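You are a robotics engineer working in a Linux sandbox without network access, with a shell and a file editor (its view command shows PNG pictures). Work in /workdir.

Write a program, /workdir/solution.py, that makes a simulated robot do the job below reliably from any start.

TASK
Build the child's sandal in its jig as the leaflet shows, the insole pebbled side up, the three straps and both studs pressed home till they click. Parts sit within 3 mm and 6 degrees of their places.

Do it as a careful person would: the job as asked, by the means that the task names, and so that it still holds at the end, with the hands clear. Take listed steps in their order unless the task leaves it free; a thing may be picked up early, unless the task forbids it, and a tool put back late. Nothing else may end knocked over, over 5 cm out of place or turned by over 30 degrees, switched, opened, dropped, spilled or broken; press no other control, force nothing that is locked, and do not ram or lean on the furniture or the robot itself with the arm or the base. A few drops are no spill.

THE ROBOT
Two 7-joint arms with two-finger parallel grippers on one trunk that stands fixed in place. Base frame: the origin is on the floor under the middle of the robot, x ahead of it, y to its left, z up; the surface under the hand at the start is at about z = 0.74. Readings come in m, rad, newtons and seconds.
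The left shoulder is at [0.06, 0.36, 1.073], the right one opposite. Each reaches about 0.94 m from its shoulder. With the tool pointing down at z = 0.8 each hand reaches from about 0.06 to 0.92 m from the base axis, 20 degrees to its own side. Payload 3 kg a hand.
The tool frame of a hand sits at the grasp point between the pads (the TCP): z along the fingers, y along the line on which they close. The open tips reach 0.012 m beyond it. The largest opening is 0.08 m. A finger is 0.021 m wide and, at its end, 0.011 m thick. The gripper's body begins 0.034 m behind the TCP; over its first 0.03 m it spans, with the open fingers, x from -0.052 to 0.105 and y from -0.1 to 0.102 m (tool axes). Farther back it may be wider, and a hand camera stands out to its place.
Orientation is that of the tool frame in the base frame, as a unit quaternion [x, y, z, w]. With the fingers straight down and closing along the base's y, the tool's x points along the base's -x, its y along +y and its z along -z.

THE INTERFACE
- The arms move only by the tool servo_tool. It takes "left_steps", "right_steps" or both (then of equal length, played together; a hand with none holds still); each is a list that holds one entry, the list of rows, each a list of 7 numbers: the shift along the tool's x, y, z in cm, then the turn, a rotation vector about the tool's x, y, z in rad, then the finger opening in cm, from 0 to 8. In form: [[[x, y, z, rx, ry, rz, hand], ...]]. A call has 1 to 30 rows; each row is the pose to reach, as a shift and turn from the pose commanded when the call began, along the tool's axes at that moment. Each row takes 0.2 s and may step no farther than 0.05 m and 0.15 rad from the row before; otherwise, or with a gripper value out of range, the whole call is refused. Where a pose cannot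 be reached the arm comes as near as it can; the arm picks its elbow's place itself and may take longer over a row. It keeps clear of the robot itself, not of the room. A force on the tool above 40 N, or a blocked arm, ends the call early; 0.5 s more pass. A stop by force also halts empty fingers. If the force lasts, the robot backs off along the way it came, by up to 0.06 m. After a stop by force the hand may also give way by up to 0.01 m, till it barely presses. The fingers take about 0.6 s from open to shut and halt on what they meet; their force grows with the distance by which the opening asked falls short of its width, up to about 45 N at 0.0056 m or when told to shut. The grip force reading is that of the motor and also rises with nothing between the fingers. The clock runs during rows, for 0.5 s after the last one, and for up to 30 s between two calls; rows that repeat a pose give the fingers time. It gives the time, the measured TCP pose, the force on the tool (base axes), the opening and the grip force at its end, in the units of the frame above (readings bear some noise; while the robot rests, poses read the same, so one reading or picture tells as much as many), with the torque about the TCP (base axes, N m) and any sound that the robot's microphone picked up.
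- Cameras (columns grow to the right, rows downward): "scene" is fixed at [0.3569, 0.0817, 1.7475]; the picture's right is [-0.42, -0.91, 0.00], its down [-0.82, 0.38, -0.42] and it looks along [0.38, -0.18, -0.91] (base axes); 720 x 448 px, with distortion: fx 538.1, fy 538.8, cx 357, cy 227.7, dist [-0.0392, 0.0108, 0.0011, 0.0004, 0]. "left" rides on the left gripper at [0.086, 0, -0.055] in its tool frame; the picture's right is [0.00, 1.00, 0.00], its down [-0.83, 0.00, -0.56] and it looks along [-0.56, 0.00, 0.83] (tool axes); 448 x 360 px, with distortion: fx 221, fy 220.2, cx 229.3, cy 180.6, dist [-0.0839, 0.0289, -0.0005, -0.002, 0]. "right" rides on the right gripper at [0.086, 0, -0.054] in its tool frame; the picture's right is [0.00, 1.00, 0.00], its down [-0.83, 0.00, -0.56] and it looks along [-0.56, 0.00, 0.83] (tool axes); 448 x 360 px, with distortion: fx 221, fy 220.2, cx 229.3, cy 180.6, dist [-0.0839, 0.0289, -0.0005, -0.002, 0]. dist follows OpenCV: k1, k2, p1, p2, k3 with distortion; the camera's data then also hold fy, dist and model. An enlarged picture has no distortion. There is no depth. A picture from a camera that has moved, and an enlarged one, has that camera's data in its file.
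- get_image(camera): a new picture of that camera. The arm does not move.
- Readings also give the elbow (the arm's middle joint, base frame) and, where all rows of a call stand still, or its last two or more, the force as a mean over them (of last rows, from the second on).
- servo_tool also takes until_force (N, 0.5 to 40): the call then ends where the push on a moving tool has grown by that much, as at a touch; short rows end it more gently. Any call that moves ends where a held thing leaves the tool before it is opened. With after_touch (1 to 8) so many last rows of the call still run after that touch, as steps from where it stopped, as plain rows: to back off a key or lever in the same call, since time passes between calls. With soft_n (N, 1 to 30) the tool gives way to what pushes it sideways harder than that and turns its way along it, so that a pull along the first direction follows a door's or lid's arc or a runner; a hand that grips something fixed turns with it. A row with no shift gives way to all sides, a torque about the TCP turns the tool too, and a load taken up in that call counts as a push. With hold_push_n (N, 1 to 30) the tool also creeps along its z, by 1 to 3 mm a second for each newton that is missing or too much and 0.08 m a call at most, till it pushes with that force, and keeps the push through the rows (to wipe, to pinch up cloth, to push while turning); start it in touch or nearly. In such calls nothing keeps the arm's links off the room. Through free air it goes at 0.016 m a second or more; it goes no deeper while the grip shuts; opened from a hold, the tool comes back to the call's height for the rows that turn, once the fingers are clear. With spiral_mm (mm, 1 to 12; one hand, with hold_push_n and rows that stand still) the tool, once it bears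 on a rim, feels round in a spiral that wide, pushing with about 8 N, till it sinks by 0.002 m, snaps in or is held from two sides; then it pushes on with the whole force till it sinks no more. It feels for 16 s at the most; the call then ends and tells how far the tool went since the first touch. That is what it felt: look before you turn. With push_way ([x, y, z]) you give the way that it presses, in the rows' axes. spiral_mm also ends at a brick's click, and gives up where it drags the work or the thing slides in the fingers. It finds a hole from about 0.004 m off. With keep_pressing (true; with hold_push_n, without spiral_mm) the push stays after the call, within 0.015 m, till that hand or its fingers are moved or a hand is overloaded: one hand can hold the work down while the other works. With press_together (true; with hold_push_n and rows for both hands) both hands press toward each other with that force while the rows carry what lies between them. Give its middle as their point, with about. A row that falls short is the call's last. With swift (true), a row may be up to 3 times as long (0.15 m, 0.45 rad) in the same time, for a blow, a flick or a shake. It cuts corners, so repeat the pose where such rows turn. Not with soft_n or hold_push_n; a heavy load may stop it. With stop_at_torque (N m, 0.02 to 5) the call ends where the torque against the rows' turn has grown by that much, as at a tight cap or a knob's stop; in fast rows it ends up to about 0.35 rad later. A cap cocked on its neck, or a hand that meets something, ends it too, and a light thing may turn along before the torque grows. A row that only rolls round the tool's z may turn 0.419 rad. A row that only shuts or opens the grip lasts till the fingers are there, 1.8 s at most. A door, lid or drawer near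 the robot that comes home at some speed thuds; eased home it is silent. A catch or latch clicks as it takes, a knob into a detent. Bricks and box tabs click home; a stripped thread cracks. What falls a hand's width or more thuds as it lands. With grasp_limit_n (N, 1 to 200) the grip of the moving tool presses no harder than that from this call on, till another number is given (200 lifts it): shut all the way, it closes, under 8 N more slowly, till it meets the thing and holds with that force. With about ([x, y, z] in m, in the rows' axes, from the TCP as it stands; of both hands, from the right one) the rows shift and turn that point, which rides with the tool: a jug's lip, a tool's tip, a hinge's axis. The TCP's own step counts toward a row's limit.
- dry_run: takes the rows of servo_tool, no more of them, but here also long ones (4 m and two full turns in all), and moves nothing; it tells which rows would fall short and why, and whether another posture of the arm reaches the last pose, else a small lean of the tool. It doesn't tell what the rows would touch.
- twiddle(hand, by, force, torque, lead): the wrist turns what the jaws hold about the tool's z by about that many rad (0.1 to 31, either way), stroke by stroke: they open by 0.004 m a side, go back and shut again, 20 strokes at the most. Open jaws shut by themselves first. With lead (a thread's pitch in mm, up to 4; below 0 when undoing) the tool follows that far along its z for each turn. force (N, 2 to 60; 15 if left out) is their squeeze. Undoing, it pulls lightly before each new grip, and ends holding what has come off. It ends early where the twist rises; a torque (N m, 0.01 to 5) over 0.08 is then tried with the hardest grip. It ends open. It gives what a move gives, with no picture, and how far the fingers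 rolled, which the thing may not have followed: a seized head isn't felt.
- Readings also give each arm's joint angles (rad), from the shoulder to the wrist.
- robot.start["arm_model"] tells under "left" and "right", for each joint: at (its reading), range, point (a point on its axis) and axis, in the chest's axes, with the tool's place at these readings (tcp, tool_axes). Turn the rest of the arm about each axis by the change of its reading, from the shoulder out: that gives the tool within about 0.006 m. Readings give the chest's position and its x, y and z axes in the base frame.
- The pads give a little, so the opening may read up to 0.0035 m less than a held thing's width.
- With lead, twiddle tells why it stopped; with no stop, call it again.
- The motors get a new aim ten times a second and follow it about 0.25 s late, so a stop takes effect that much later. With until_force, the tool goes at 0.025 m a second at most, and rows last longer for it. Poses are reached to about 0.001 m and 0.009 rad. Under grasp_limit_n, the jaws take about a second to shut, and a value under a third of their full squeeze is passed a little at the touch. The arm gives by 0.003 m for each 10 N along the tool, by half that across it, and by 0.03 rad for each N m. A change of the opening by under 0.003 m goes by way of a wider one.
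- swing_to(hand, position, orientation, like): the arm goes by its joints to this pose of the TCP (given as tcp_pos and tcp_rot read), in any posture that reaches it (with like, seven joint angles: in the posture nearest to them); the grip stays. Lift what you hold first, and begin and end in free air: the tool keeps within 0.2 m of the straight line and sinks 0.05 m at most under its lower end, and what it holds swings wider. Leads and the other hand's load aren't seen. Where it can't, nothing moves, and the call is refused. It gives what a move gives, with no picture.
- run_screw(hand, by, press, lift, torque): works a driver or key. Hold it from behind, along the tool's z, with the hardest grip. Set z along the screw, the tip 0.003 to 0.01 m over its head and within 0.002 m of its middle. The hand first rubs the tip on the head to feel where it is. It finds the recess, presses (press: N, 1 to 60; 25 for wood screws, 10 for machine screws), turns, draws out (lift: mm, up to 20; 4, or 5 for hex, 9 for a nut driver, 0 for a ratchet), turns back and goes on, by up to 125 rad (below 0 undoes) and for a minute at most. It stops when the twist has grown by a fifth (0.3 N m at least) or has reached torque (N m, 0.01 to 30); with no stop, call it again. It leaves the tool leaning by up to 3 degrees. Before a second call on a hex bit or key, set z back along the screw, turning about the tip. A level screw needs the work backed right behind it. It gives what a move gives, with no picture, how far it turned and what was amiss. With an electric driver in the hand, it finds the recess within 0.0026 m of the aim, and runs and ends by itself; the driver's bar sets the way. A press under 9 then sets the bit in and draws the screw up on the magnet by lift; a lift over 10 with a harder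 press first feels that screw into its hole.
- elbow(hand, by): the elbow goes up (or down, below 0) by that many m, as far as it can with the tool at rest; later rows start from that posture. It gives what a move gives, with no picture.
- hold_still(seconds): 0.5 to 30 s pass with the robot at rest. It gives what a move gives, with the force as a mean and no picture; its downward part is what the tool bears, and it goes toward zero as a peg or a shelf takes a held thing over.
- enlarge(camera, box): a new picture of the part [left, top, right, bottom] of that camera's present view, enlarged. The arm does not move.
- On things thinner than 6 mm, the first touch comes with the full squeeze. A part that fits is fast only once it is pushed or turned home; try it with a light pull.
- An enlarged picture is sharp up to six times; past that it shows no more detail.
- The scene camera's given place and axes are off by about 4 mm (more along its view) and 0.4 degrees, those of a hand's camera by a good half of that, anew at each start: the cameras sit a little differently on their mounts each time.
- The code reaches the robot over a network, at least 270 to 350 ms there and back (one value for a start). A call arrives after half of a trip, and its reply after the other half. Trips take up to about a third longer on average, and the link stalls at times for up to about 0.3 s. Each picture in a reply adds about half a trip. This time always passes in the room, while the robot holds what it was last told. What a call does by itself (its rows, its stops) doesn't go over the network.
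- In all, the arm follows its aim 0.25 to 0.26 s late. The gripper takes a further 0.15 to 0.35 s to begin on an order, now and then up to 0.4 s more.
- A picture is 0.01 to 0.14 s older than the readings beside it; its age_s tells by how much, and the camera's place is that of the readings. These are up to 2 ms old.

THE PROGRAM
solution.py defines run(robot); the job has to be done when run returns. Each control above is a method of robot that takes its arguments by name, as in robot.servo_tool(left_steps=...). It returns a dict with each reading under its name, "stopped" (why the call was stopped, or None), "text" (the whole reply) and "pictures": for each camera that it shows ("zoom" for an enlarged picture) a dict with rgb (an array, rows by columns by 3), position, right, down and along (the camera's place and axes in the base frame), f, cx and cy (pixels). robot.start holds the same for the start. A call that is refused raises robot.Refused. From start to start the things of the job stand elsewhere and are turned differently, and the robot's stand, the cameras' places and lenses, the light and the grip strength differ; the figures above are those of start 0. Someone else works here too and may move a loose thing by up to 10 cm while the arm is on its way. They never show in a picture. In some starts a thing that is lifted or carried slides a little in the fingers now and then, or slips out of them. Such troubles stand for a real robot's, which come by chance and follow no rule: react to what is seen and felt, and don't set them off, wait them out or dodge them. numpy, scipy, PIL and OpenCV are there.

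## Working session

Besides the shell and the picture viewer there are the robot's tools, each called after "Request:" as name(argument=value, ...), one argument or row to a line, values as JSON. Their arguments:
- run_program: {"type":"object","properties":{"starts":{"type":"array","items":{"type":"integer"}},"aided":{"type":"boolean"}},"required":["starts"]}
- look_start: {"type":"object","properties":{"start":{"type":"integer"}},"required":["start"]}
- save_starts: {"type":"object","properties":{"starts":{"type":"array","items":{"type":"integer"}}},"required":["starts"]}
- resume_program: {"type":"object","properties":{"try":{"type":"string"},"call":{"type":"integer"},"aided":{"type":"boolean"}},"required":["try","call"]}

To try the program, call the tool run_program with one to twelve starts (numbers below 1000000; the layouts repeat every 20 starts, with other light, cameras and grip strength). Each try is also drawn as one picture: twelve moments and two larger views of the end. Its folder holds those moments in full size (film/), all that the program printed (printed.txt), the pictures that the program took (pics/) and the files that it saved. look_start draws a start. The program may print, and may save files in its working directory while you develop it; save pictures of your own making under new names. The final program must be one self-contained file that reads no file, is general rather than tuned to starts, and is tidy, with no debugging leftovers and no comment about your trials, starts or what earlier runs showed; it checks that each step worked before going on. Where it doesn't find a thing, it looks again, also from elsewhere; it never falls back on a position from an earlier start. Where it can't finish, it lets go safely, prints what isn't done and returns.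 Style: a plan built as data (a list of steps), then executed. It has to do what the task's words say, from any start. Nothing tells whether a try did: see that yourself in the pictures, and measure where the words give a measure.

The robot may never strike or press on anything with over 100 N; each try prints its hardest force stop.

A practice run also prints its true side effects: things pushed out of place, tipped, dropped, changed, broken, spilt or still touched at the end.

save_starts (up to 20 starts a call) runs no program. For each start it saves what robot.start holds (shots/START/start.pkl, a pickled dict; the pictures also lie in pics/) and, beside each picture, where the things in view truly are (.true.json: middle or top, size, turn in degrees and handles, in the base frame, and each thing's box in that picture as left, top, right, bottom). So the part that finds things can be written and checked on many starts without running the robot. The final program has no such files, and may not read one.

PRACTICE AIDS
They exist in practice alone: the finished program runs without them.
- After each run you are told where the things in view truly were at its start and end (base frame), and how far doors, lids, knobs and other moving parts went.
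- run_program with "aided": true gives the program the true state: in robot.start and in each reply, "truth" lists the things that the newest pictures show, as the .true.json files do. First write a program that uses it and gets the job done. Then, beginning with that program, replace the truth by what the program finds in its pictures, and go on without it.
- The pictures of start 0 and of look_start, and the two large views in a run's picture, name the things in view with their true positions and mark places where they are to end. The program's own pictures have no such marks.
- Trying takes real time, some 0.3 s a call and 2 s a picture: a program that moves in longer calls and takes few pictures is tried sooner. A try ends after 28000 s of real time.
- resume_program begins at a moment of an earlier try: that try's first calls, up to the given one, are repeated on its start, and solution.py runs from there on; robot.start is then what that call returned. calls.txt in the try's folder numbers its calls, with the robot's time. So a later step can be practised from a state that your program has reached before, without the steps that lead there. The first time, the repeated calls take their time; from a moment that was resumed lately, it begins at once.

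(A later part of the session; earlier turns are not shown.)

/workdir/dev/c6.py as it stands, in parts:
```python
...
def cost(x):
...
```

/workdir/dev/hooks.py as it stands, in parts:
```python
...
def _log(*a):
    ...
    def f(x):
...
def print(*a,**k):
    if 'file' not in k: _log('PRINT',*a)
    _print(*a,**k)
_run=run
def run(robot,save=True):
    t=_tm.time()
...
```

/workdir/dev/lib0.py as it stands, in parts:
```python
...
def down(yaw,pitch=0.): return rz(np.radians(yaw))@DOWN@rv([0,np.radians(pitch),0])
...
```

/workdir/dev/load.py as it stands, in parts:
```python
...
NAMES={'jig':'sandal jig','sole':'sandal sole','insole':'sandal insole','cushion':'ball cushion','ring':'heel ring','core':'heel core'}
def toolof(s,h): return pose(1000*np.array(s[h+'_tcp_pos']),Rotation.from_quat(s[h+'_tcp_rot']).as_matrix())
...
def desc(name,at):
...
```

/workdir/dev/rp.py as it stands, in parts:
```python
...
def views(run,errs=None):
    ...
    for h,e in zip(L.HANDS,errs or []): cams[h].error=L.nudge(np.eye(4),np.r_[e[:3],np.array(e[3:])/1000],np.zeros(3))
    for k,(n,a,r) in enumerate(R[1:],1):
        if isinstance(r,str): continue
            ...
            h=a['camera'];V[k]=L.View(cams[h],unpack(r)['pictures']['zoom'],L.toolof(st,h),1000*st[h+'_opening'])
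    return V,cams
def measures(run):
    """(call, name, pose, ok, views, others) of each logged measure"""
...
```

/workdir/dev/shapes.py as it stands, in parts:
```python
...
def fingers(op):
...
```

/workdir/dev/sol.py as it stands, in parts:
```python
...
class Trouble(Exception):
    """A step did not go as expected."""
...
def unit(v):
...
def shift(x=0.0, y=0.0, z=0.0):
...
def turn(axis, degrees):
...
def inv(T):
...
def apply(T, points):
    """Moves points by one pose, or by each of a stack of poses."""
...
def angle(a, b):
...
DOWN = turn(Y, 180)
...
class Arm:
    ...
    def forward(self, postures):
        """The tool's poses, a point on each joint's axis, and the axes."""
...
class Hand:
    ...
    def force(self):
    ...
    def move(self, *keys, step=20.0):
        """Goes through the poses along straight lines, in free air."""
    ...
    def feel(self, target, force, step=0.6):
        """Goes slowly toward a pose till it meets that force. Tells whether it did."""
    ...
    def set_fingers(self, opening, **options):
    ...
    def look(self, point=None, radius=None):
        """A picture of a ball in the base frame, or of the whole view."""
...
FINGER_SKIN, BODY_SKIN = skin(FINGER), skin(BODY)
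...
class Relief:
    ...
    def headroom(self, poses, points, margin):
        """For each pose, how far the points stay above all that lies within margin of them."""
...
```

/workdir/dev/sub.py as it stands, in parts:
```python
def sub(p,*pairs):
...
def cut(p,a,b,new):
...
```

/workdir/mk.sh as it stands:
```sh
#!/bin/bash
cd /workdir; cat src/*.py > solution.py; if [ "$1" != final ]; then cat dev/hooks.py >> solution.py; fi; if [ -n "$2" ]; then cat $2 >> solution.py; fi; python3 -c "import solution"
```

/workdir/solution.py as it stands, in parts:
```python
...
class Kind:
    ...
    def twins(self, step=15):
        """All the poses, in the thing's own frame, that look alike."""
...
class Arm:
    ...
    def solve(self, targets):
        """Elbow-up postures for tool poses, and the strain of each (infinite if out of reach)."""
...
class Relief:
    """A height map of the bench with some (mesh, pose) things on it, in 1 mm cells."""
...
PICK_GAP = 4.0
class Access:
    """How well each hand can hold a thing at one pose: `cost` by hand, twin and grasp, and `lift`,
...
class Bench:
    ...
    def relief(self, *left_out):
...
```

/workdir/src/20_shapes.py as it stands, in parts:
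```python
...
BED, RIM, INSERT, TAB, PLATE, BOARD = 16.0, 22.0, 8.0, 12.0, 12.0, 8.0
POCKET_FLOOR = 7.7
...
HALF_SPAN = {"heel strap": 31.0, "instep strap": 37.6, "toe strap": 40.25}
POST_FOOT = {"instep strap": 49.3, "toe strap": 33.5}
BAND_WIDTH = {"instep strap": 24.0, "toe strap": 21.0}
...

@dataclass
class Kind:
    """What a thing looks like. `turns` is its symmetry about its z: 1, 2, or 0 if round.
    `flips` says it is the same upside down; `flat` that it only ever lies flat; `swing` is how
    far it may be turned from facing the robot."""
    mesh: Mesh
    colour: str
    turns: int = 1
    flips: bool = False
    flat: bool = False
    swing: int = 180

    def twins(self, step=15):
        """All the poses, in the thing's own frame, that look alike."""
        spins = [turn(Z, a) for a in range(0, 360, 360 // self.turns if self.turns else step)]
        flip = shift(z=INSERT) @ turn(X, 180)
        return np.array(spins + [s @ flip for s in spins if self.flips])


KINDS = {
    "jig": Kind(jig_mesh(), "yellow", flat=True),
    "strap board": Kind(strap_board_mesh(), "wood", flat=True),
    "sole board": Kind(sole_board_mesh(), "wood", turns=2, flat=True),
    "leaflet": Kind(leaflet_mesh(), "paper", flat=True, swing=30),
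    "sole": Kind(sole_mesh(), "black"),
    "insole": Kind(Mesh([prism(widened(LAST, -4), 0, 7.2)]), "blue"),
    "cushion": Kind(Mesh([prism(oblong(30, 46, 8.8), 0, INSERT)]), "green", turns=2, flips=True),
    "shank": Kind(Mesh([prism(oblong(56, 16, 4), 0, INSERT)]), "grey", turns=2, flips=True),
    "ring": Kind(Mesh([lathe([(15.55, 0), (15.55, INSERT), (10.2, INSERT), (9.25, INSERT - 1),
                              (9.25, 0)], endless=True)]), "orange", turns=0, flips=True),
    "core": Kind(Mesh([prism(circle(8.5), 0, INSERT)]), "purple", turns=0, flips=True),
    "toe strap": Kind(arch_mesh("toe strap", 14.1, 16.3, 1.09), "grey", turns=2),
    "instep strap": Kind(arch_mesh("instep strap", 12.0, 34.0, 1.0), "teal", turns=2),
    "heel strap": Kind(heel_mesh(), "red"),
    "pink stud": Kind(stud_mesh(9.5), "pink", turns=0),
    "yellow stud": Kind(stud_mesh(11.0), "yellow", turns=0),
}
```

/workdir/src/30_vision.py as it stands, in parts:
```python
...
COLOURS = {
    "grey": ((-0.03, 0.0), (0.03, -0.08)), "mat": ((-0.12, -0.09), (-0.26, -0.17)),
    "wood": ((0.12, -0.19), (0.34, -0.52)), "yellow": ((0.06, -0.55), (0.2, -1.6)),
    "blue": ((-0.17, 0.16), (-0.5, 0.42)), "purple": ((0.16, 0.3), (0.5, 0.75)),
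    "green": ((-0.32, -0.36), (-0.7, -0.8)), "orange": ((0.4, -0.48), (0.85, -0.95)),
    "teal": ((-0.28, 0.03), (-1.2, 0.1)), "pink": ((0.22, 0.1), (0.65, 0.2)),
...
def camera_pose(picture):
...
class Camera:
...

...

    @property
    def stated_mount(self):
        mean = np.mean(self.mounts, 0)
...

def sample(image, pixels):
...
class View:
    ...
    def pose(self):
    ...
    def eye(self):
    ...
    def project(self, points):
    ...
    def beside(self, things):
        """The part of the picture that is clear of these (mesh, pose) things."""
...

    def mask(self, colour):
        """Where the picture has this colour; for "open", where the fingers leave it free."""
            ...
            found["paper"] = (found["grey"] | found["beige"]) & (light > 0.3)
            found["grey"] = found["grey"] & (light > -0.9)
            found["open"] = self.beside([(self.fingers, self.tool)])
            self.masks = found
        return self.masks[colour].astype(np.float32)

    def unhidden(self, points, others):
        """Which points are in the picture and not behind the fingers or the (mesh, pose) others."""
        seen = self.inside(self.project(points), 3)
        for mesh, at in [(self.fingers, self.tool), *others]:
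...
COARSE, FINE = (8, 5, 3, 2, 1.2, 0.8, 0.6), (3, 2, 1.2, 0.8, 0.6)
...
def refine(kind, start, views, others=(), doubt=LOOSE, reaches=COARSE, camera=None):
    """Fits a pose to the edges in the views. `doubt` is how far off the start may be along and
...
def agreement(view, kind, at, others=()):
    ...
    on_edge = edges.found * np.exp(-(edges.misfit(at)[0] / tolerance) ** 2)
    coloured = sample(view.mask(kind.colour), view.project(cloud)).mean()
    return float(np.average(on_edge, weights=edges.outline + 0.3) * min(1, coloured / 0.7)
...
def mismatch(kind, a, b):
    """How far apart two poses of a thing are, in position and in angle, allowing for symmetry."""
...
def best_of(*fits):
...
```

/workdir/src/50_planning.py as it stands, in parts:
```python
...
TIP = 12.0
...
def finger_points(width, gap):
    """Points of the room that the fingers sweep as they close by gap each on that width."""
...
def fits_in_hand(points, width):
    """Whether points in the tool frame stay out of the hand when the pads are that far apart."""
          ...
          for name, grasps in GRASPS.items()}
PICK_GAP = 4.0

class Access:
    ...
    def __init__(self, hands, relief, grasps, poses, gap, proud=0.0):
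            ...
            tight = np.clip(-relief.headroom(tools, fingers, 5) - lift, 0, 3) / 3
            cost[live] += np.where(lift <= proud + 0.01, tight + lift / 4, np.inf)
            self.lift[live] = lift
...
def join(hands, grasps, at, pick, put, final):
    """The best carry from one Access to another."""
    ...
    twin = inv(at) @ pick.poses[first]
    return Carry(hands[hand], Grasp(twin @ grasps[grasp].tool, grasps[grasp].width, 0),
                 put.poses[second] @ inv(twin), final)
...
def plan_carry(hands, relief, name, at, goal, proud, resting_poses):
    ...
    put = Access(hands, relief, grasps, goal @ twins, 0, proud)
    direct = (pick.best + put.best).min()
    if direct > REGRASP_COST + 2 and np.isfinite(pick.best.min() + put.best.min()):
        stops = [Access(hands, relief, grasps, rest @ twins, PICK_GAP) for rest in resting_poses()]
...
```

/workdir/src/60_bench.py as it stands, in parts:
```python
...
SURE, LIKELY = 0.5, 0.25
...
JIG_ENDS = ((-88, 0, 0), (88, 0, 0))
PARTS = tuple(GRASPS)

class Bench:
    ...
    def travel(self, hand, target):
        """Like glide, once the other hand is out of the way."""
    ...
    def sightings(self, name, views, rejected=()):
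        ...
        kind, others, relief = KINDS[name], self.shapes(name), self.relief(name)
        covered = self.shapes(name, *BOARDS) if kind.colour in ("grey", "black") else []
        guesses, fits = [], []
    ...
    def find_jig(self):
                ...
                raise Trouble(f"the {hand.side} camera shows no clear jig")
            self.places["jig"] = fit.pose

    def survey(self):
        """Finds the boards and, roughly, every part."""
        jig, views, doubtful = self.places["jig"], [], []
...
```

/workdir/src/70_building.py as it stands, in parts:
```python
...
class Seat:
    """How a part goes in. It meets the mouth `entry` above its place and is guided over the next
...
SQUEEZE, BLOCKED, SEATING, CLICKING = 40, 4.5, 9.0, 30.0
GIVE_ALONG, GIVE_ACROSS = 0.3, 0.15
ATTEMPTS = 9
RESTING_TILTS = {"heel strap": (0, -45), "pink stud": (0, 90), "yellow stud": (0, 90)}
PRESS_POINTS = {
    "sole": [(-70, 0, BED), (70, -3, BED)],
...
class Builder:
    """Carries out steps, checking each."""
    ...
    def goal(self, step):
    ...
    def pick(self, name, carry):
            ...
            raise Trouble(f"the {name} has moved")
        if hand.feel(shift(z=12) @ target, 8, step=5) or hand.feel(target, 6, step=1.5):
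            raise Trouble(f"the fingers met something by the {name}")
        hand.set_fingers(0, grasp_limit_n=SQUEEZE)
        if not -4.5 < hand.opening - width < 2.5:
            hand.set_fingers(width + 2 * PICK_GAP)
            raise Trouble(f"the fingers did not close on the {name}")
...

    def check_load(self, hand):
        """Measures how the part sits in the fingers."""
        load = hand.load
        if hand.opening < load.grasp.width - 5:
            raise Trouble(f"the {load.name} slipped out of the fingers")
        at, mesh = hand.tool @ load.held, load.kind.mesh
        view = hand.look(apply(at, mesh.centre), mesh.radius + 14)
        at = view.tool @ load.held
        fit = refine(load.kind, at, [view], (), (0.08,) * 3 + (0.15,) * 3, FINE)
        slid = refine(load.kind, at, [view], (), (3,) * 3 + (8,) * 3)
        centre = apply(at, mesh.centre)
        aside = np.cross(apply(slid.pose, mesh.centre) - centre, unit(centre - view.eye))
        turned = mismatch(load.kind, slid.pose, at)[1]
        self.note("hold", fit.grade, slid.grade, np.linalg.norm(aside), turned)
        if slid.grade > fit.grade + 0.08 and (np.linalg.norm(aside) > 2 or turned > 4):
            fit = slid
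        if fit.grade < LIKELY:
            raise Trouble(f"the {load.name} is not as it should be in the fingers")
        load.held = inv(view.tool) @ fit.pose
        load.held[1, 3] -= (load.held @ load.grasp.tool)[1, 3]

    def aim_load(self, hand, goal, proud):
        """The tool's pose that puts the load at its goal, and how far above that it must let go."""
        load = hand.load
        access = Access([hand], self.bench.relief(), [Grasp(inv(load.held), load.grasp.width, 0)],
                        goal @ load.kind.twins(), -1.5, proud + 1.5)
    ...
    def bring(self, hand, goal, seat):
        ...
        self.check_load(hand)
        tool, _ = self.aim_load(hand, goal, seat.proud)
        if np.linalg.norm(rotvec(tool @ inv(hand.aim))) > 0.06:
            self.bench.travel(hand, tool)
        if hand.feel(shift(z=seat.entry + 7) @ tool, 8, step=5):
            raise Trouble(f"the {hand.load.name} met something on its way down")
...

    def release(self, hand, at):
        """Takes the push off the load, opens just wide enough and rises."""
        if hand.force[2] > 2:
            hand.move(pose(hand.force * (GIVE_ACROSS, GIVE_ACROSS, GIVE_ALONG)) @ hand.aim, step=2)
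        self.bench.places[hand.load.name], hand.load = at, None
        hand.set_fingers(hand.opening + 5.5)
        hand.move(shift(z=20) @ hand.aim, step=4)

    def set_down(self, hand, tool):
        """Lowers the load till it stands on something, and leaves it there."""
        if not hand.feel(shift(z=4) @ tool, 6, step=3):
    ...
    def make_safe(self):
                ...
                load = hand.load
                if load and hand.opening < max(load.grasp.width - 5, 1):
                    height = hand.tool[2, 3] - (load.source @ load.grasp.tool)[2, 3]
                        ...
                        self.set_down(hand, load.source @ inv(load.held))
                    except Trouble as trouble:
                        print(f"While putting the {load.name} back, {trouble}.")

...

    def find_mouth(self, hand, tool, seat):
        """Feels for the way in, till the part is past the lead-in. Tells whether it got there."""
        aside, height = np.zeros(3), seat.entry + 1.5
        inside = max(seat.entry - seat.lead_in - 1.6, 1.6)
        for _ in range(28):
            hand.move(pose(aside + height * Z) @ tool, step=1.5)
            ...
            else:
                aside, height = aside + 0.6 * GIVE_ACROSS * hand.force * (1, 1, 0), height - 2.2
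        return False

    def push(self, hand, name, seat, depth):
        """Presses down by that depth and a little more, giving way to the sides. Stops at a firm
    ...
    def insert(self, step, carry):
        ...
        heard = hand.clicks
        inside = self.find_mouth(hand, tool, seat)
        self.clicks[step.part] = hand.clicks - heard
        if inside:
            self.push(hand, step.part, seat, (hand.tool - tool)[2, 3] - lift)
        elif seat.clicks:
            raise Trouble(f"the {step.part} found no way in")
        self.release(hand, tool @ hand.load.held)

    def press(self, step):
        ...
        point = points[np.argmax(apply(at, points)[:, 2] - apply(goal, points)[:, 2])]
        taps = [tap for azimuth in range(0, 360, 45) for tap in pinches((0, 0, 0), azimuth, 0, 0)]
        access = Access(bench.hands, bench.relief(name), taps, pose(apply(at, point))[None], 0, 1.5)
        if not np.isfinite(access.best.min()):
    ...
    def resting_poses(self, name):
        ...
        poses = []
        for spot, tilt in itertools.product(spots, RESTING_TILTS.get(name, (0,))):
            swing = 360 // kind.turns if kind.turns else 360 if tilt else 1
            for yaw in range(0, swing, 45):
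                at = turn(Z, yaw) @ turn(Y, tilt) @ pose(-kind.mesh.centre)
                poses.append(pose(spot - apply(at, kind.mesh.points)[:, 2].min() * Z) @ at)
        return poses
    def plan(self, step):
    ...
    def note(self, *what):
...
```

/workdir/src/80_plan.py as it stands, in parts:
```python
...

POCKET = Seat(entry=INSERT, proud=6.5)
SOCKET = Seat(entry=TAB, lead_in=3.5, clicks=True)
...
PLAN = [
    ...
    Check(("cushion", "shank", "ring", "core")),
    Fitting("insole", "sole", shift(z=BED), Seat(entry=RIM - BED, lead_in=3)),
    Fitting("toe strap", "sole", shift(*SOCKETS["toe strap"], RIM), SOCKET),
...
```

```bash
cd /workdir/dev; cat > ed.py <<'E'
from sub import *
# ---- vision
sub('src/30_vision.py',
'"orange": ((0.4, -0.48), (0.85, -0.95))','"orange": ((0.36, -0.38), (0.8, -0.95))',
'''            found["grey"] = found["grey"] & (light > -0.9)
            found["open"] = self.beside([(self.fingers, self.tool)])
            self.masks = found
        return self.masks[colour].astype(np.float32)
''','''            found["grey"] = found["grey"] & (light > -0.9)
            found["steel"] = found["grey"] | found["paper"] | found["dusk"] & (light > 0.3)
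            found["open"] = self.beside([(self.fingers, self.tool)])
            close = {name: gap < 0.14 ** 2 for name, gap in zip(COLOURS, gaps)}
            close["black"], close["steel"] = close["grey"] & (light < 0), close["grey"] & (light > -0.9)
            self.masks = {name: (mask, mask | close.get(name, False)) for name, mask in found.items()}
        return self.masks[colour][lenient].astype(np.float32)
''',
'def mask(self, colour):','def mask(self, colour, lenient=False):',
'coloured = sample(view.mask(kind.colour), view.project(cloud)).mean()','coloured = sample(view.mask(kind.colour, True), view.project(cloud)).mean()',
'''    @property
    def stated_mount(self):''','''    def balance(self, views, points):
        """Takes the white from points on the jig's plate, a steadier grey than the fingers'."""
        seen = [sample(view.rgb, view.project(points))[view.unhidden(points, ())] for view in views]
        self.white = (np.median(np.vstack(seen), 0) + 8.0) * (0.86, 0.84, 0.85)

    @property
    def stated_mount(self):''')
sub('src/20_shapes.py','0, INSERT)]), "grey", turns=2, flips=True)','0, INSERT)]), "steel", turns=2, flips=True)')
sub('src/60_bench.py','in ("grey", "black")','in ("grey", "steel", "black")',
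'''            self.places["jig"] = fit.pose

''','''            self.places["jig"] = fit.pose
            hand.camera.balance(views, apply(fit.pose, BARE_PLATE))

''','PARTS = tuple','BARE_PLATE = [(x, y, 0) for x in (-100, -80, -60, 60, 80, 100) for y in (-56, 56)]\nPARTS = tuple')
# ---- grasps
cut('src/50_planning.py','@dataclass\nclass Grasp','PICK_GAP =','''@dataclass
class Grasp:
    """A tool pose in a thing's own frame, the width between the pads, how poor a hold it is, and
    how awkward it is for setting the thing in."""
    tool: np.ndarray
    width: float
    cost: float = 0.0
    awkward: float = 0.0

    def holds(self, opening):
        return max(self.width - 4.5, 0.8) < opening < self.width + 2.5


LEANS, HALF_ROUND, ALL_ROUND = range(-50, 51, 10), range(-90, 91, 10), range(-180, 180, 10)
ACROSS_X, ACROSS_Y, ACROSS_Z = [turn(Z, 90)], [np.eye(4)], [turn(X, 90)]
EITHER_WAY = [np.eye(4), turn(Z, 180)]


def pinches(point, frames, width, bites, leans=LEANS, skews=(0,), cost=0.0, awkward=0.0):
    """Grasps round a point. The pads close along the y of a frame, and the hand leans about that
    line or is skewed out of square. `bites` maps how far the tips go past the point to a cost."""
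    grasps = []
    for frame, bite, lean, skew in itertools.product(frames, bites, leans, skews):
        anchor = (-4.5 * np.clip(np.sin(np.radians(2 * lean)) * 1.5, -1, 1), 0,
                  TIP - bite - width / 2 * abs(np.sin(np.radians(skew))))
        tool = pose(point) @ frame @ DOWN @ turn(Y, lean) @ turn(X, skew) @ pose(np.negative(anchor))
        grasps.append(Grasp(tool, width, cost + bites[bite] + abs(skew) / 2.5, awkward))
    return grasps


def insert_grasps(frames, width, **options):
    return pinches((0, 0, INSERT / 2), frames, width, {5.5: 0, 3.3: 1, 0.6: 3}, HALF_ROUND, **options)


def face_grasps(rim, leans=(0,)):
    """For an insert that stands on its edge: by its two faces, near the top."""
    return pinches((0, rim - 4, INSERT / 2), [turn(X, -90)], INSERT, {4: 0, 1: 2}, leans, cost=2, awkward=30)


def arch_grasps(name):
    crown = pinches((0, 0, POST_FOOT[name] - 4.5), ACROSS_X, BAND_WIDTH[name], {11: 0, 7: 2},
                    skews=(0, 6, -6, 12, -12))
    legs = [pinches((x, HALF_SPAN[name], 2), EITHER_WAY, 3.6, {6: 0}, ALL_ROUND, cost=3, awkward=10)
            for x in (-3, 3)]
    return sum(legs, crown)


def stud_grasps(width):
    return [*pinches((0, 0, 4.5), ACROSS_Y, width, {6: 0, 3.7: 0.3, 1: 2}, ALL_ROUND),
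            *pinches((0, 0, 6), ACROSS_Z, 13, {4: 0}, (0,), cost=4, awkward=30)]


GRASPS = {
    "sole": pinches((-18, 3.95, 9), EITHER_WAY, 58.3, {6: 0, 1: 2}),
    "insole": pinches((-18, 3.95, 3.6), EITHER_WAY, 50.3, {5.2: 0, 2.9: 1, 0.3: 3}),
    "cushion": [*insert_grasps(ACROSS_X, 30, skews=(0, 5, -5, 8, -8)),
                *insert_grasps(ACROSS_Y, 46, cost=0.5)],
    "shank": [*insert_grasps(ACROSS_Y, 16), *insert_grasps(ACROSS_X, 56, cost=1.5),
              *face_grasps(8, LEANS)],
    "ring": [*insert_grasps(ACROSS_Y, 31.1), *face_grasps(15.5)],
    "core": [*insert_grasps(ACROSS_Y, 17), *face_grasps(8.5)],
    "toe strap": arch_grasps("toe strap"),
    "instep strap": arch_grasps("instep strap"),
    "heel strap": [*pinches((0, 0, 24), EITHER_WAY, 65.8, {9: 0}, ALL_ROUND),
                   *pinches((3, 0, 30), EITHER_WAY, 65.8, {4: 1.5}, ALL_ROUND),
                   *pinches((0, 31, 24), EITHER_WAY, 3.8, {9: 2}, ALL_ROUND, awkward=3),
                   *pinches((0, -31, 24), EITHER_WAY, 3.8, {9: 2}, ALL_ROUND, awkward=3)],
    "pink stud": stud_grasps(19),
    "yellow stud": stud_grasps(22),
}
GRASPS = {name: [g for g in grasps
                 if fits_in_hand(apply(inv(g.tool), KINDS[name].mesh.cloud), g.width)]
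          for name, grasps in GRASPS.items()}
''')
sub('src/50_planning.py',
'tight + lift / 4, np.inf)','tight + lift / 8, np.inf)',
'grasps[grasp].width, 0),','grasps[grasp].width),',
'''    direct = (pick.best + put.best).min()
''','''    put.best += [grasp.awkward for grasp in grasps]
    direct = (pick.best + put.best).min()
''')
# ---- building
cut('src/70_building.py','RESTING_TILTS =','PRESS_POINTS','''LEVEL_REST, ON_SIDE = np.eye(4), turn(Y, 90)
RESTS = {"heel strap": (turn(Y, -45), ON_SIDE), "shank": (LEVEL_REST, turn(X, 90)),
         **dict.fromkeys(("ring", "core", "toe strap", "instep strap", "pink stud", "yellow stud"),
                         (LEVEL_REST, ON_SIDE))}
''')
sub('src/70_building.py',
'''        for spot, tilt in itertools.product(spots, RESTING_TILTS.get(name, (0,))):
            swing = 360 // kind.turns if kind.turns else 360 if tilt else 1
            for yaw in range(0, swing, 45):
                at = turn(Z, yaw) @ turn(Y, tilt) @ pose(-kind.mesh.centre)
''','''        for spot, rest in itertools.product(spots, RESTS.get(name, (LEVEL_REST,))):
            swing = 360 if rest is not LEVEL_REST else 360 // kind.turns if kind.turns else 1
            for yaw in range(0, swing, 45):
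                at = turn(Z, yaw) @ rest @ pose(-kind.mesh.centre)
''',
'''        if hand.feel(shift(z=12) @ target, 8, step=5) or hand.feel(target, 6, step=1.5):
            raise Trouble(f"the fingers met something by the {name}")
        hand.set_fingers(0, grasp_limit_n=SQUEEZE)
        if not -4.5 < hand.opening - width < 2.5:
''','''        if hand.feel(shift(z=12) @ target, 8, step=5) or hand.feel(target, 5, step=1.5):
            if (hand.tool - target)[2, 3] > 2:
                raise Trouble(f"the fingers met something by the {name}")
            hand.move(shift(z=0.4) @ hand.aim)
        hand.set_fingers(0, grasp_limit_n=SQUEEZE)
        if not carry.grasp.holds(hand.opening):
''',
'[Grasp(inv(load.held), load.grasp.width, 0)]','[Grasp(inv(load.held), load.grasp.width)]',
'''        taps = [tap for azimuth in range(0, 360, 45) for tap in pinches((0, 0, 0), azimuth, 0, 0)]
''','''        taps = pinches((0, 0, 0), [turn(Z, azimuth) for azimuth in range(0, 360, 45)], 0, {0: 0})
''',
'''    def find_mouth(self, hand, tool, seat):''','''    def find_mouth(self, hand, tool, seat, lift):''',
'''        aside, height = np.zeros(3), seat.entry + 1.5
        inside = max(seat.entry - seat.lead_in - 1.6, 1.6)
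''','''        aside, height = np.zeros(3), max(seat.entry, lift) + 1.5
        inside = max(seat.entry - seat.lead_in - 1.6, lift + 1.4)
''',
'''height - 2.2
''','''max(height - 2.2, lift)
''',
'self.find_mouth(hand, tool, seat)','self.find_mouth(hand, tool, seat, lift)',
'''        if inside:
            self.push(hand, step.part, seat, (hand.tool - tool)[2, 3] - lift)
        elif seat.clicks:
            raise Trouble(f"the {step.part} found no way in")
''','''        if seat.clicks and not inside:
            raise Trouble(f"the {step.part} found no way in")
        if inside and lift > 1 and not seat.clicks:
            hand.feel(shift(z=lift - 0.8) @ tool, 3)
        elif inside:
            self.push(hand, step.part, seat, (hand.tool - tool)[2, 3] - lift)
''',
'''        if hand.feel(shift(z=seat.entry + 7) @ tool, 8, step=5):''','''        if hand.feel(shift(z=max(seat.entry, lift) + 7) @ tool, 8, step=5):''',
'''        tool, _ = self.aim_load(hand, goal, seat.proud)''','''        tool, lift = self.aim_load(hand, goal, seat.proud)''')
cut('src/70_building.py','    def check_load(','    def aim_load(','''    def check_load(self, hand):
        """Measures how the part sits in the fingers. One camera tells little about depth, so of
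        the poses along its line of sight this takes the one nearest to a slide straight down."""
        load, kind = hand.load, hand.load.kind
        if not load.grasp.holds(hand.opening):
            raise Trouble(f"the {load.name} slipped out of the fingers")
        view = hand.look(apply(hand.tool @ load.held, kind.mesh.centre), kind.mesh.radius + 14)
        at = view.tool @ load.held
        fit = best_of(*(refine(kind, shift(z=-slide) @ at, [view], (), UNTURNED, FINE)
                        for slide in (0, 3.5, 7)))
        turned = refine(kind, fit.pose, [view], (), TURNED, COARSE[1:] if fit.grade < SURE else FINE)
        self.note("hold", fit.grade, turned.grade, mismatch(kind, turned.pose, at)[1])
        fit = turned if turned.grade > fit.grade + 0.05 else fit
        if fit.grade < LIKELY:
            raise Trouble(f"the {load.name} is not as it should be in the fingers")
        grip = apply(load.grasp.tool, 8 * Z)
        moved, ray = apply(fit.pose, grip) - apply(at, grip), unit(apply(at, grip) - view.eye)
        weights = ray * (2, 2, 0.15)
        depth = -(weights @ moved) / (weights @ ray + (kind.mesh.radius / 70) ** 2)
        load.held = inv(view.tool) @ pose(depth * ray) @ fit.pose
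        load.held[1, 3] -= apply(load.held, grip)[1]

''')
cut('src/70_building.py','    def release(','    def set_down(','''    def release(self, hand, at):
        """Takes the push off the load, opens just wide enough and rises."""
        give = hand.force * (GIVE_ACROSS, GIVE_ACROSS, GIVE_ALONG) * (hand.force[2] > 2)
        hand.move(pose(give + 0.5 * Z) @ hand.aim, step=2)
        load, hand.load = hand.load, None
        self.bench.places[load.name] = at
        hand.set_fingers(max(hand.opening + 3.2, load.grasp.width + (2 if load.kind.flips else 4)))
        hand.move(shift(z=20) @ hand.aim, step=4)

''')
cut('src/70_building.py','                if load and hand.opening <','                    except Trouble as trouble:\n                        print(f"While','''                if load and hand.opening < max(load.grasp.width - 8, 0.8):
                    height = hand.tool[2, 3] - (load.source @ load.grasp.tool)[2, 3]
                    bench.places[load.name], hand.load = shift(z=-height) @ hand.tool @ load.held, None
                elif load:
                    try:
                        bench.travel(hand, load.source @ load.grasp.tool)
                        self.set_down(hand, load.source @ load.grasp.tool)
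''')
sub('src/70_building.py','ATTEMPTS = 9\n','ATTEMPTS = 9\nUNTURNED, TURNED = (3, 3, 3, 0.005, 0.005, 0.005), (3, 3, 3, 3, 3, 3)\n')
sub('src/80_plan.py','Seat(entry=INSERT, proud=6.5)','Seat(entry=BED - POCKET_FLOOR, proud=11)','Seat(entry=RIM - BED, lead_in=3)','Seat(entry=RIM - BED, lead_in=3, proud=3)')
sub('dev/hooks.py',"""    if 'file' not in k: _log('PRINT',*a)
""","""    if 'file' not in k:
        _log('PRINT',*a);_ST.setdefault('p',[]).append(a)
        if _ST['p'][-3:]==[a]*3 and ('nowhere' in a[0] or 'no hand' in a[0]): raise RuntimeError('dev abort')
""")
sub('dev/rp.py',"""    for k,(n,a,r) in enumerate(R[1:],1):""","""    for h in L.HANDS:
        cams[h].mounts+=[L.inv(L.toolof(r,h))@L.camera_pose(r['pictures'][h]) for n,a,r in R if not isinstance(r,str) and h in r['pictures'] and h+'_tcp_pos' in r]
    for k,(n,a,r) in enumerate(R[1:],1):""",
"""    return V,cams
""","""    try:
        n0,_,pl=pickle.load(open(glob.glob(f'/workdir/runs/{run}*')[0]+'/meas.pkl','rb'))
        n0=int([l for l in open(glob.glob(f'/workdir/runs/{run}*')[0]+'/dev.txt') if '] jig (' in l][0][1:].split()[0])
        for h in L.HANDS: cams[h].balance([v for k,v in V.items() if 6<k<=n0 and v.camera is cams[h]],L.apply(pl['jig'],L.BARE_PLATE))
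    except Exception as e: print('no balance',e)
    return V,cams
""")
E
python3 ed.py; cat > t3.py <<'E'
from load import *
def world(s):
    T=truth(s);W={}
    for n,k in KINDS.items():
        t=T.get(NAMES.get(n,'sandal leaflet' if n=='leaflet' else n))
        if not t: continue
        m=k.mesh;c=(m.points.min(0)+m.points.max(0))/2
        R=turn(Z,t['yaw']+90)@(turn(Y,-t['tilt']) if n=='heel strap' else np.eye(4))
        W[n]=pose(1000*np.array(t['centre']))@R@pose(-c)
        if not t['tilt'] and n not in('heel strap',):
            z=apply(W[n],m.points)[:,2].min();sup=min((740,748,756,758),key=lambda v:abs(v-z));W[n]=shift(z=sup-z)@W[n]
    return W
def builder(s):
    d=pickle.load(open(f'/workdir/shots/{s}/start.pkl','rb'));B=Builder(types.SimpleNamespace(start=d));B.bench.places=world(s);B.bench.examine=lambda n:None
    return B
def do(B,st):
    out=[];b=B.bench
    for _ in range(5):
        t=time.time()
        try: n,c=B.plan(st)
        except Trouble: out.append('!!FAIL');break
        g=c.grasp;low=apply(g.tool,finger_points(g.width,0))[:,2].min()
        out.append(f"{'' if n==st.part else n+':'}{c.hand.side[0]}w{g.width:.0f} {angle((b.places[n]@g.tool)[:3,2],-Z):.0f}/{angle((c.goal@g.tool)[:3,2],-Z):.0f} z{low:.0f}"+('' if c.final else f' STAGE t{angle(c.goal[:3,2],Z):.0f}')+(f' {time.time()-t:.0f}s' if time.time()-t>4 else ''))
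        b.places[n]=c.goal
        if c.final: break
    b.places[st.part]=B.goal(st);B.done[st.part]=st
    return st.part[:5]+' '+','.join(out)
if __name__=='__main__':
  print({n:len(g) for n,g in GRASPS.items()})
  for s in map(int,sys.argv[1:]):
    B=builder(s);r=[do(B,st) for st in PLAN if isinstance(st,Fitting)]
    print(s,' | '.join(x for x in r if s==2 or ' 0/0' not in x or ',' in x),flush=True)
E
export OMP_NUM_THREADS=1 OPENBLAS_NUM_THREADS=1; python3 -c "import load"; (python3 t3.py 2 0 5 8 > /tmp/a.txt 2>&1 &  python3 t3.py 18 17 19 7 > /tmp/b.txt 2>&1; wait); cat /tmp/a.txt /tmp/b.txt
```

```text
{'sole': 20, 'insole': 37, 'cushion': 342, 'shank': 136, 'ring': 59, 'core': 59, 'toe strap': 187, 'instep strap': 197, 'heel strap': 151, 'pink stud': 109, 'yellow stud': 109}
2 sole lw58 0/0 z3 | cushi rw30 0/0 z-2 | shank rw56 0/0 z-2 | ring rw31 0/0 z-2 | core rw17 10/10 z-0 | insol lw50 0/0 z-2 | toe s lw21 0/0 z18 | inste rw24 0/0 z34 | heel  lw66 0/0 z15 | pink  rw19 0/0 z1 | yello rw22 0/0 z1
0 cushi rw30 30/30 z-2 | toe s lw21 21/21 z14 | inste rw24 12/12 z26 | heel  rw66 35/10 z25 | pink  !!FAIL | yello rw22 10/10 z2
5 toe s instep strap:rw24 10/10 z33 STAGE t0 7s,rw21 41/41 z12 | heel  rw66 38/0 z15
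8 cushi rw30 10/10 z-0 | shank rw16 10/10 z-0 | heel  rw4 5/5 z15 STAGE t45,rw66 25/20 z25
{'sole': 20, 'insole': 37, 'cushion': 342, 'shank': 136, 'ring': 59, 'core': 59, 'toe strap': 187, 'instep strap': 197, 'heel strap': 151, 'pink stud': 109, 'yellow stud': 109}
18 sole lw58 10/10 z2 | cushi rw30 20/20 z-1 | toe s rw21 12/12 z14 | heel  rw4 20/10 z14 | pink  rw19 10/10 z2 | yello rw22 20/20 z2
17 sole lw58 20/20 z6 | shank rw16 10/10 z-0 | core rw17 10/10 z-0 | insol lw50 10/10 z-0 | toe s rw21 50/50 z18 5s | yello rw22 10/10 z2
19 heel  rw66 1/10 z14 | pink  lw19 10/10 z2 | yello rw22 30/30 z1
7 cushi rw30 10/10 z-0 | heel  rw66 25/20 z25 | yello rw22 10/10 z2
```

```bash
cd /workdir/dev; cat > g7.py <<'E'
from t3 import *
np.set_printoptions(precision=2,suppress=True,linewidth=200)
B=builder(0);b=B.bench;h=b.hands[1];print(h.arm.low,h.arm.high,h.arm.points[0]);n='pink stud'
print(desc(n,b.places[n]),desc('leaflet',b.places['leaflet']) if 'leaflet' in b.places else None, desc('jig',b.places['jig']))
for st in PLAN[:10]:
    if isinstance(st,Fitting): b.places[st.part]=B.goal(st)
rel=b.relief(n)
for low in(.68,.6,.5,.45):
    h.arm.low[3]=low
    A=Access([h],rel,GRASPS[n],b.places[n]@KINDS[n].twins(),PICK_GAP)
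    k=np.unravel_index(A.cost.argmin(),A.cost.shape);t=A.tools[k[1:]]
    print(low,np.isfinite(A.cost).sum(),A.cost.min(),t[:3,2],t[:3,0],h.arm.solve(t[None])[0])
    A=Access([h],Relief([]),GRASPS[n],b.places[n]@KINDS[n].twins(),PICK_GAP)
    k=np.unravel_index(A.cost.argmin(),A.cost.shape);t=A.tools[k[1:]]
    print('   free',np.isfinite(A.cost).sum(),A.cost.min(),t[:3,2],t[:3,0],h.arm.solve(t[None])[0])
E
python3 g7.py; grep -l dry_run ../runs/*/solution.py; cat kin.py | head -20
```

```text
[-2.71 -1.58 -2.71  0.68 -2.71 -0.1  -3.5 ] [2.71 1.58 2.71 2.89 2.71 2.97 1.93] [  60.24 -360.08 1073.1 ]
[ 937.  -291.   746.5] yaw 77.0 tilt 0.0 None [765.3  14.4 752. ] yaw 0.0 tilt 0.0
0.68 0 inf [0. 0. 1.] [0.22 0.97 0.  ] [[ 0.16  1.58  0.09  0.68  2.71  1.36 -1.7 ]]
   free 1 4.859078928265809 [ 0.63 -0.14 -0.77] [ 0.75 -0.17  0.64] [[ 0.06  1.46  0.01  0.72 -0.62  0.35 -2.33]]
0.6 0 inf [0. 0. 1.] [0.22 0.97 0.  ] [[ 0.17  1.58  0.07  0.6   2.71  1.24 -1.68]]
   free 1 4.539264059690349 [ 0.63 -0.14 -0.77] [ 0.75 -0.17  0.64] [[ 0.06  1.46  0.01  0.72 -0.62  0.35 -2.33]]
0.5 0 inf [0. 0. 1.] [0.22 0.97 0.  ] [[ 0.12  1.58 -0.02  0.5   2.71  1.3  -1.74]]
   free 1 4.251995473971023 [ 0.63 -0.14 -0.77] [ 0.75 -0.17  0.64] [[ 0.06  1.46  0.01  0.72 -0.62  0.35 -2.33]]
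0.45 0 inf [0. 0. 1.] [0.22 0.97 0.  ] [[ 0.05  1.58 -0.06  0.45  2.71  2.23 -1.98]]
   free 1 4.15523618111136 [ 0.63 -0.14 -0.77] [ 0.75 -0.17  0.64] [[ 0.06  1.46  0.01  0.72 -0.62  0.35 -2.33]]
import numpy as np, pickle, glob
from scipy.spatial.transform import Rotation as Rot
d=pickle.load(open('shots/2/start.pkl','rb'))
def fk(m,q):
    R=np.eye(3);t=np.zeros(3)
    for i in range(7):
        Ri=Rot.from_rotvec(np.array(m['axis'][i])/np.linalg.norm(m['axis'][i])*(q[i]-m['at'][i])).as_matrix();p=np.array(m['point'][i])
        t=t+R@(p-Ri@p);R=R@Ri
    return R@m['tcp']+t+np.array(d['chest position']),R@np.array(m['tool_axes']).T
for f in sorted(glob.glob('runs/003_start2/*.pkl')):
    P=pickle.load(open(f,'rb'));s=P['state']
    for h in('left','right'):
        p,R=fk(d['arm_model'][h],s[h+'_joint angles'])
        print(f[-18:],h,np.round((p-s[h+'_tcp_pos'])*1000,1),np.round(Rot.from_matrix(R.T@Rot.from_quat(s[h+'_tcp_rot']).as_matrix()).as_rotvec(),4),end=' ')
    print()
m=d['arm_model']['right'];P=np.array(m['point']);print(np.linalg.norm(P[3]-P[0]),np.linalg.norm(P[4]-P[3]),P[4]-m['tcp'])
print(P[0] , {k:type(v) for k,v in s.items()})
print(pickle.load(open('runs/003_start2/sole_top.pkl','rb')).keys())
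```

View /workdir/start0/pics/000_scene.png

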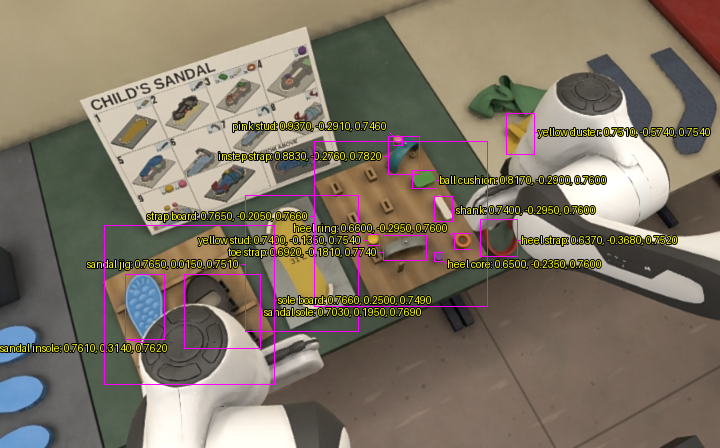

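```bash
cd /workdir/dev; cat > g7.py <<'E'
from t3 import *
np.set_printoptions(precision=2,suppress=True,linewidth=200)
B=builder(0);b=B.bench;h=b.hands[1];n='pink stud';rel=b.relief(n,'instep strap','cushion')
print(h.arm.points,h.arm.tool[:3,3])
for az in(4.5,184.5):
 for lean in(20,25,30,35,40,45):
  g=pinches((0,0,4.5),[turn(Z,az)],19,{1:0},[lean*(-1 if az<90 else 1)])[0];t=pose((937,-291,740))@g.tool
  q,s=h.arm.solve(t[None]);f,p,_=h.arm.forward(q)
  print(az,lean,t[:3,2],t[0,0].round(1),q[0],s,(f[0]-t)[:3,3],'wrist z',p[0,5,2].round(),'body',rel.headroom(t[None],BODY_SKIN,7),'fing',rel.headroom(t[None],finger_points(19,4),2))
E
python3 g7.py
```

```text
[[  60.24 -360.08 1073.1 ]
 [  60.24 -360.08 1073.1 ]
 [  74.44 -358.77 1388.8 ]
 [ 156.54 -350.74 1385.  ]
 [ 506.43 -316.3  1210.1 ]
 [ 506.43 -316.3  1210.1 ]
 [ 594.02 -307.66 1103.1 ]] [ 594.02 -307.66 1003.1 ]
4.5 20 [ 0.34  0.03 -0.94] -0.9 [ 0.08  1.45  0.    0.68 -0.    0.78  0.  ] [inf] [-52.63  -4.12 -40.41] wrist z 897.0 body [-0.32] fing [1.97]
4.5 25 [ 0.42  0.03 -0.91] -0.9 [ 0.08  1.42  0.    0.68 -0.    0.61  0.  ] [inf] [-13.81  -1.1   10.55] wrist z 918.0 body [-9.97] fing [1.69]
4.5 30 [ 0.5   0.04 -0.87] -0.9 [ 0.08  1.51  0.    0.68 -0.    0.53  0.  ] [inf] [-30.84  -2.35 -52.48] wrist z 856.0 body [-19.68] fing [1.38]
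4.5 35 [ 0.57  0.05 -0.82] -0.8 [ 0.08  1.46  0.    0.71 -0.    0.36  0.  ] [1.37] [-0.  0.  0.] wrist z 875.0 body [-29.33] fing [1.1]
4.5 40 [ 0.64  0.05 -0.77] -0.8 [ 0.08  1.44  0.    0.81 -0.01  0.2   0.  ] [inf] [-0.  0.  0.] wrist z 858.0 body [-38.83] fing [0.84]
4.5 45 [ 0.7   0.06 -0.71] -0.7 [ 0.07  1.44  0.01  0.85 -0.02  0.06  0.02] [inf] [-0.  0.  0.] wrist z 840.0 body [-48.12] fing [0.61]
184.5 20 [ 0.34  0.03 -0.94] 0.9 [ 0.08  1.45 -0.01  0.68  0.01  0.78 -3.14] [inf] [-52.42  -4.69 -40.18] wrist z 897.0 body [9.36] fing [1.97]
184.5 25 [ 0.42  0.03 -0.91] 0.9 [ 0.09  1.42 -0.02  0.68  0.02  0.61 -3.15] [inf] [-13.8   -0.88  10.5 ] wrist z 918.0 body [4.02] fing [1.69]
184.5 30 [ 0.5   0.04 -0.87] 0.9 [ 0.09  1.51 -0.03  0.68  0.04  0.53 -3.15] [inf] [-30.3   -4.38 -51.76] wrist z 857.0 body [1.79] fing [1.38]
184.5 35 [ 0.57  0.05 -0.82] 0.8 [ 0.1   1.46 -0.05  0.71  0.09  0.36 -3.18] [1.41] [-0. -0.  0.] wrist z 875.0 body [-3.42] fing [1.1]
184.5 40 [ 0.64  0.05 -0.77] 0.8 [ 0.12  1.44 -0.07  0.81  0.17  0.2  -3.23] [inf] [-0. -0.  0.] wrist z 858.0 body [-8.74] fing [0.84]
184.5 45 [ 0.7   0.06 -0.71] 0.7 [ 0.15  1.45 -0.09  0.84  0.31  0.07 -3.35] [inf] [-0.02 -0.01  0.  ] wrist z 841.0 body [-14.14] fing [0.61]
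```

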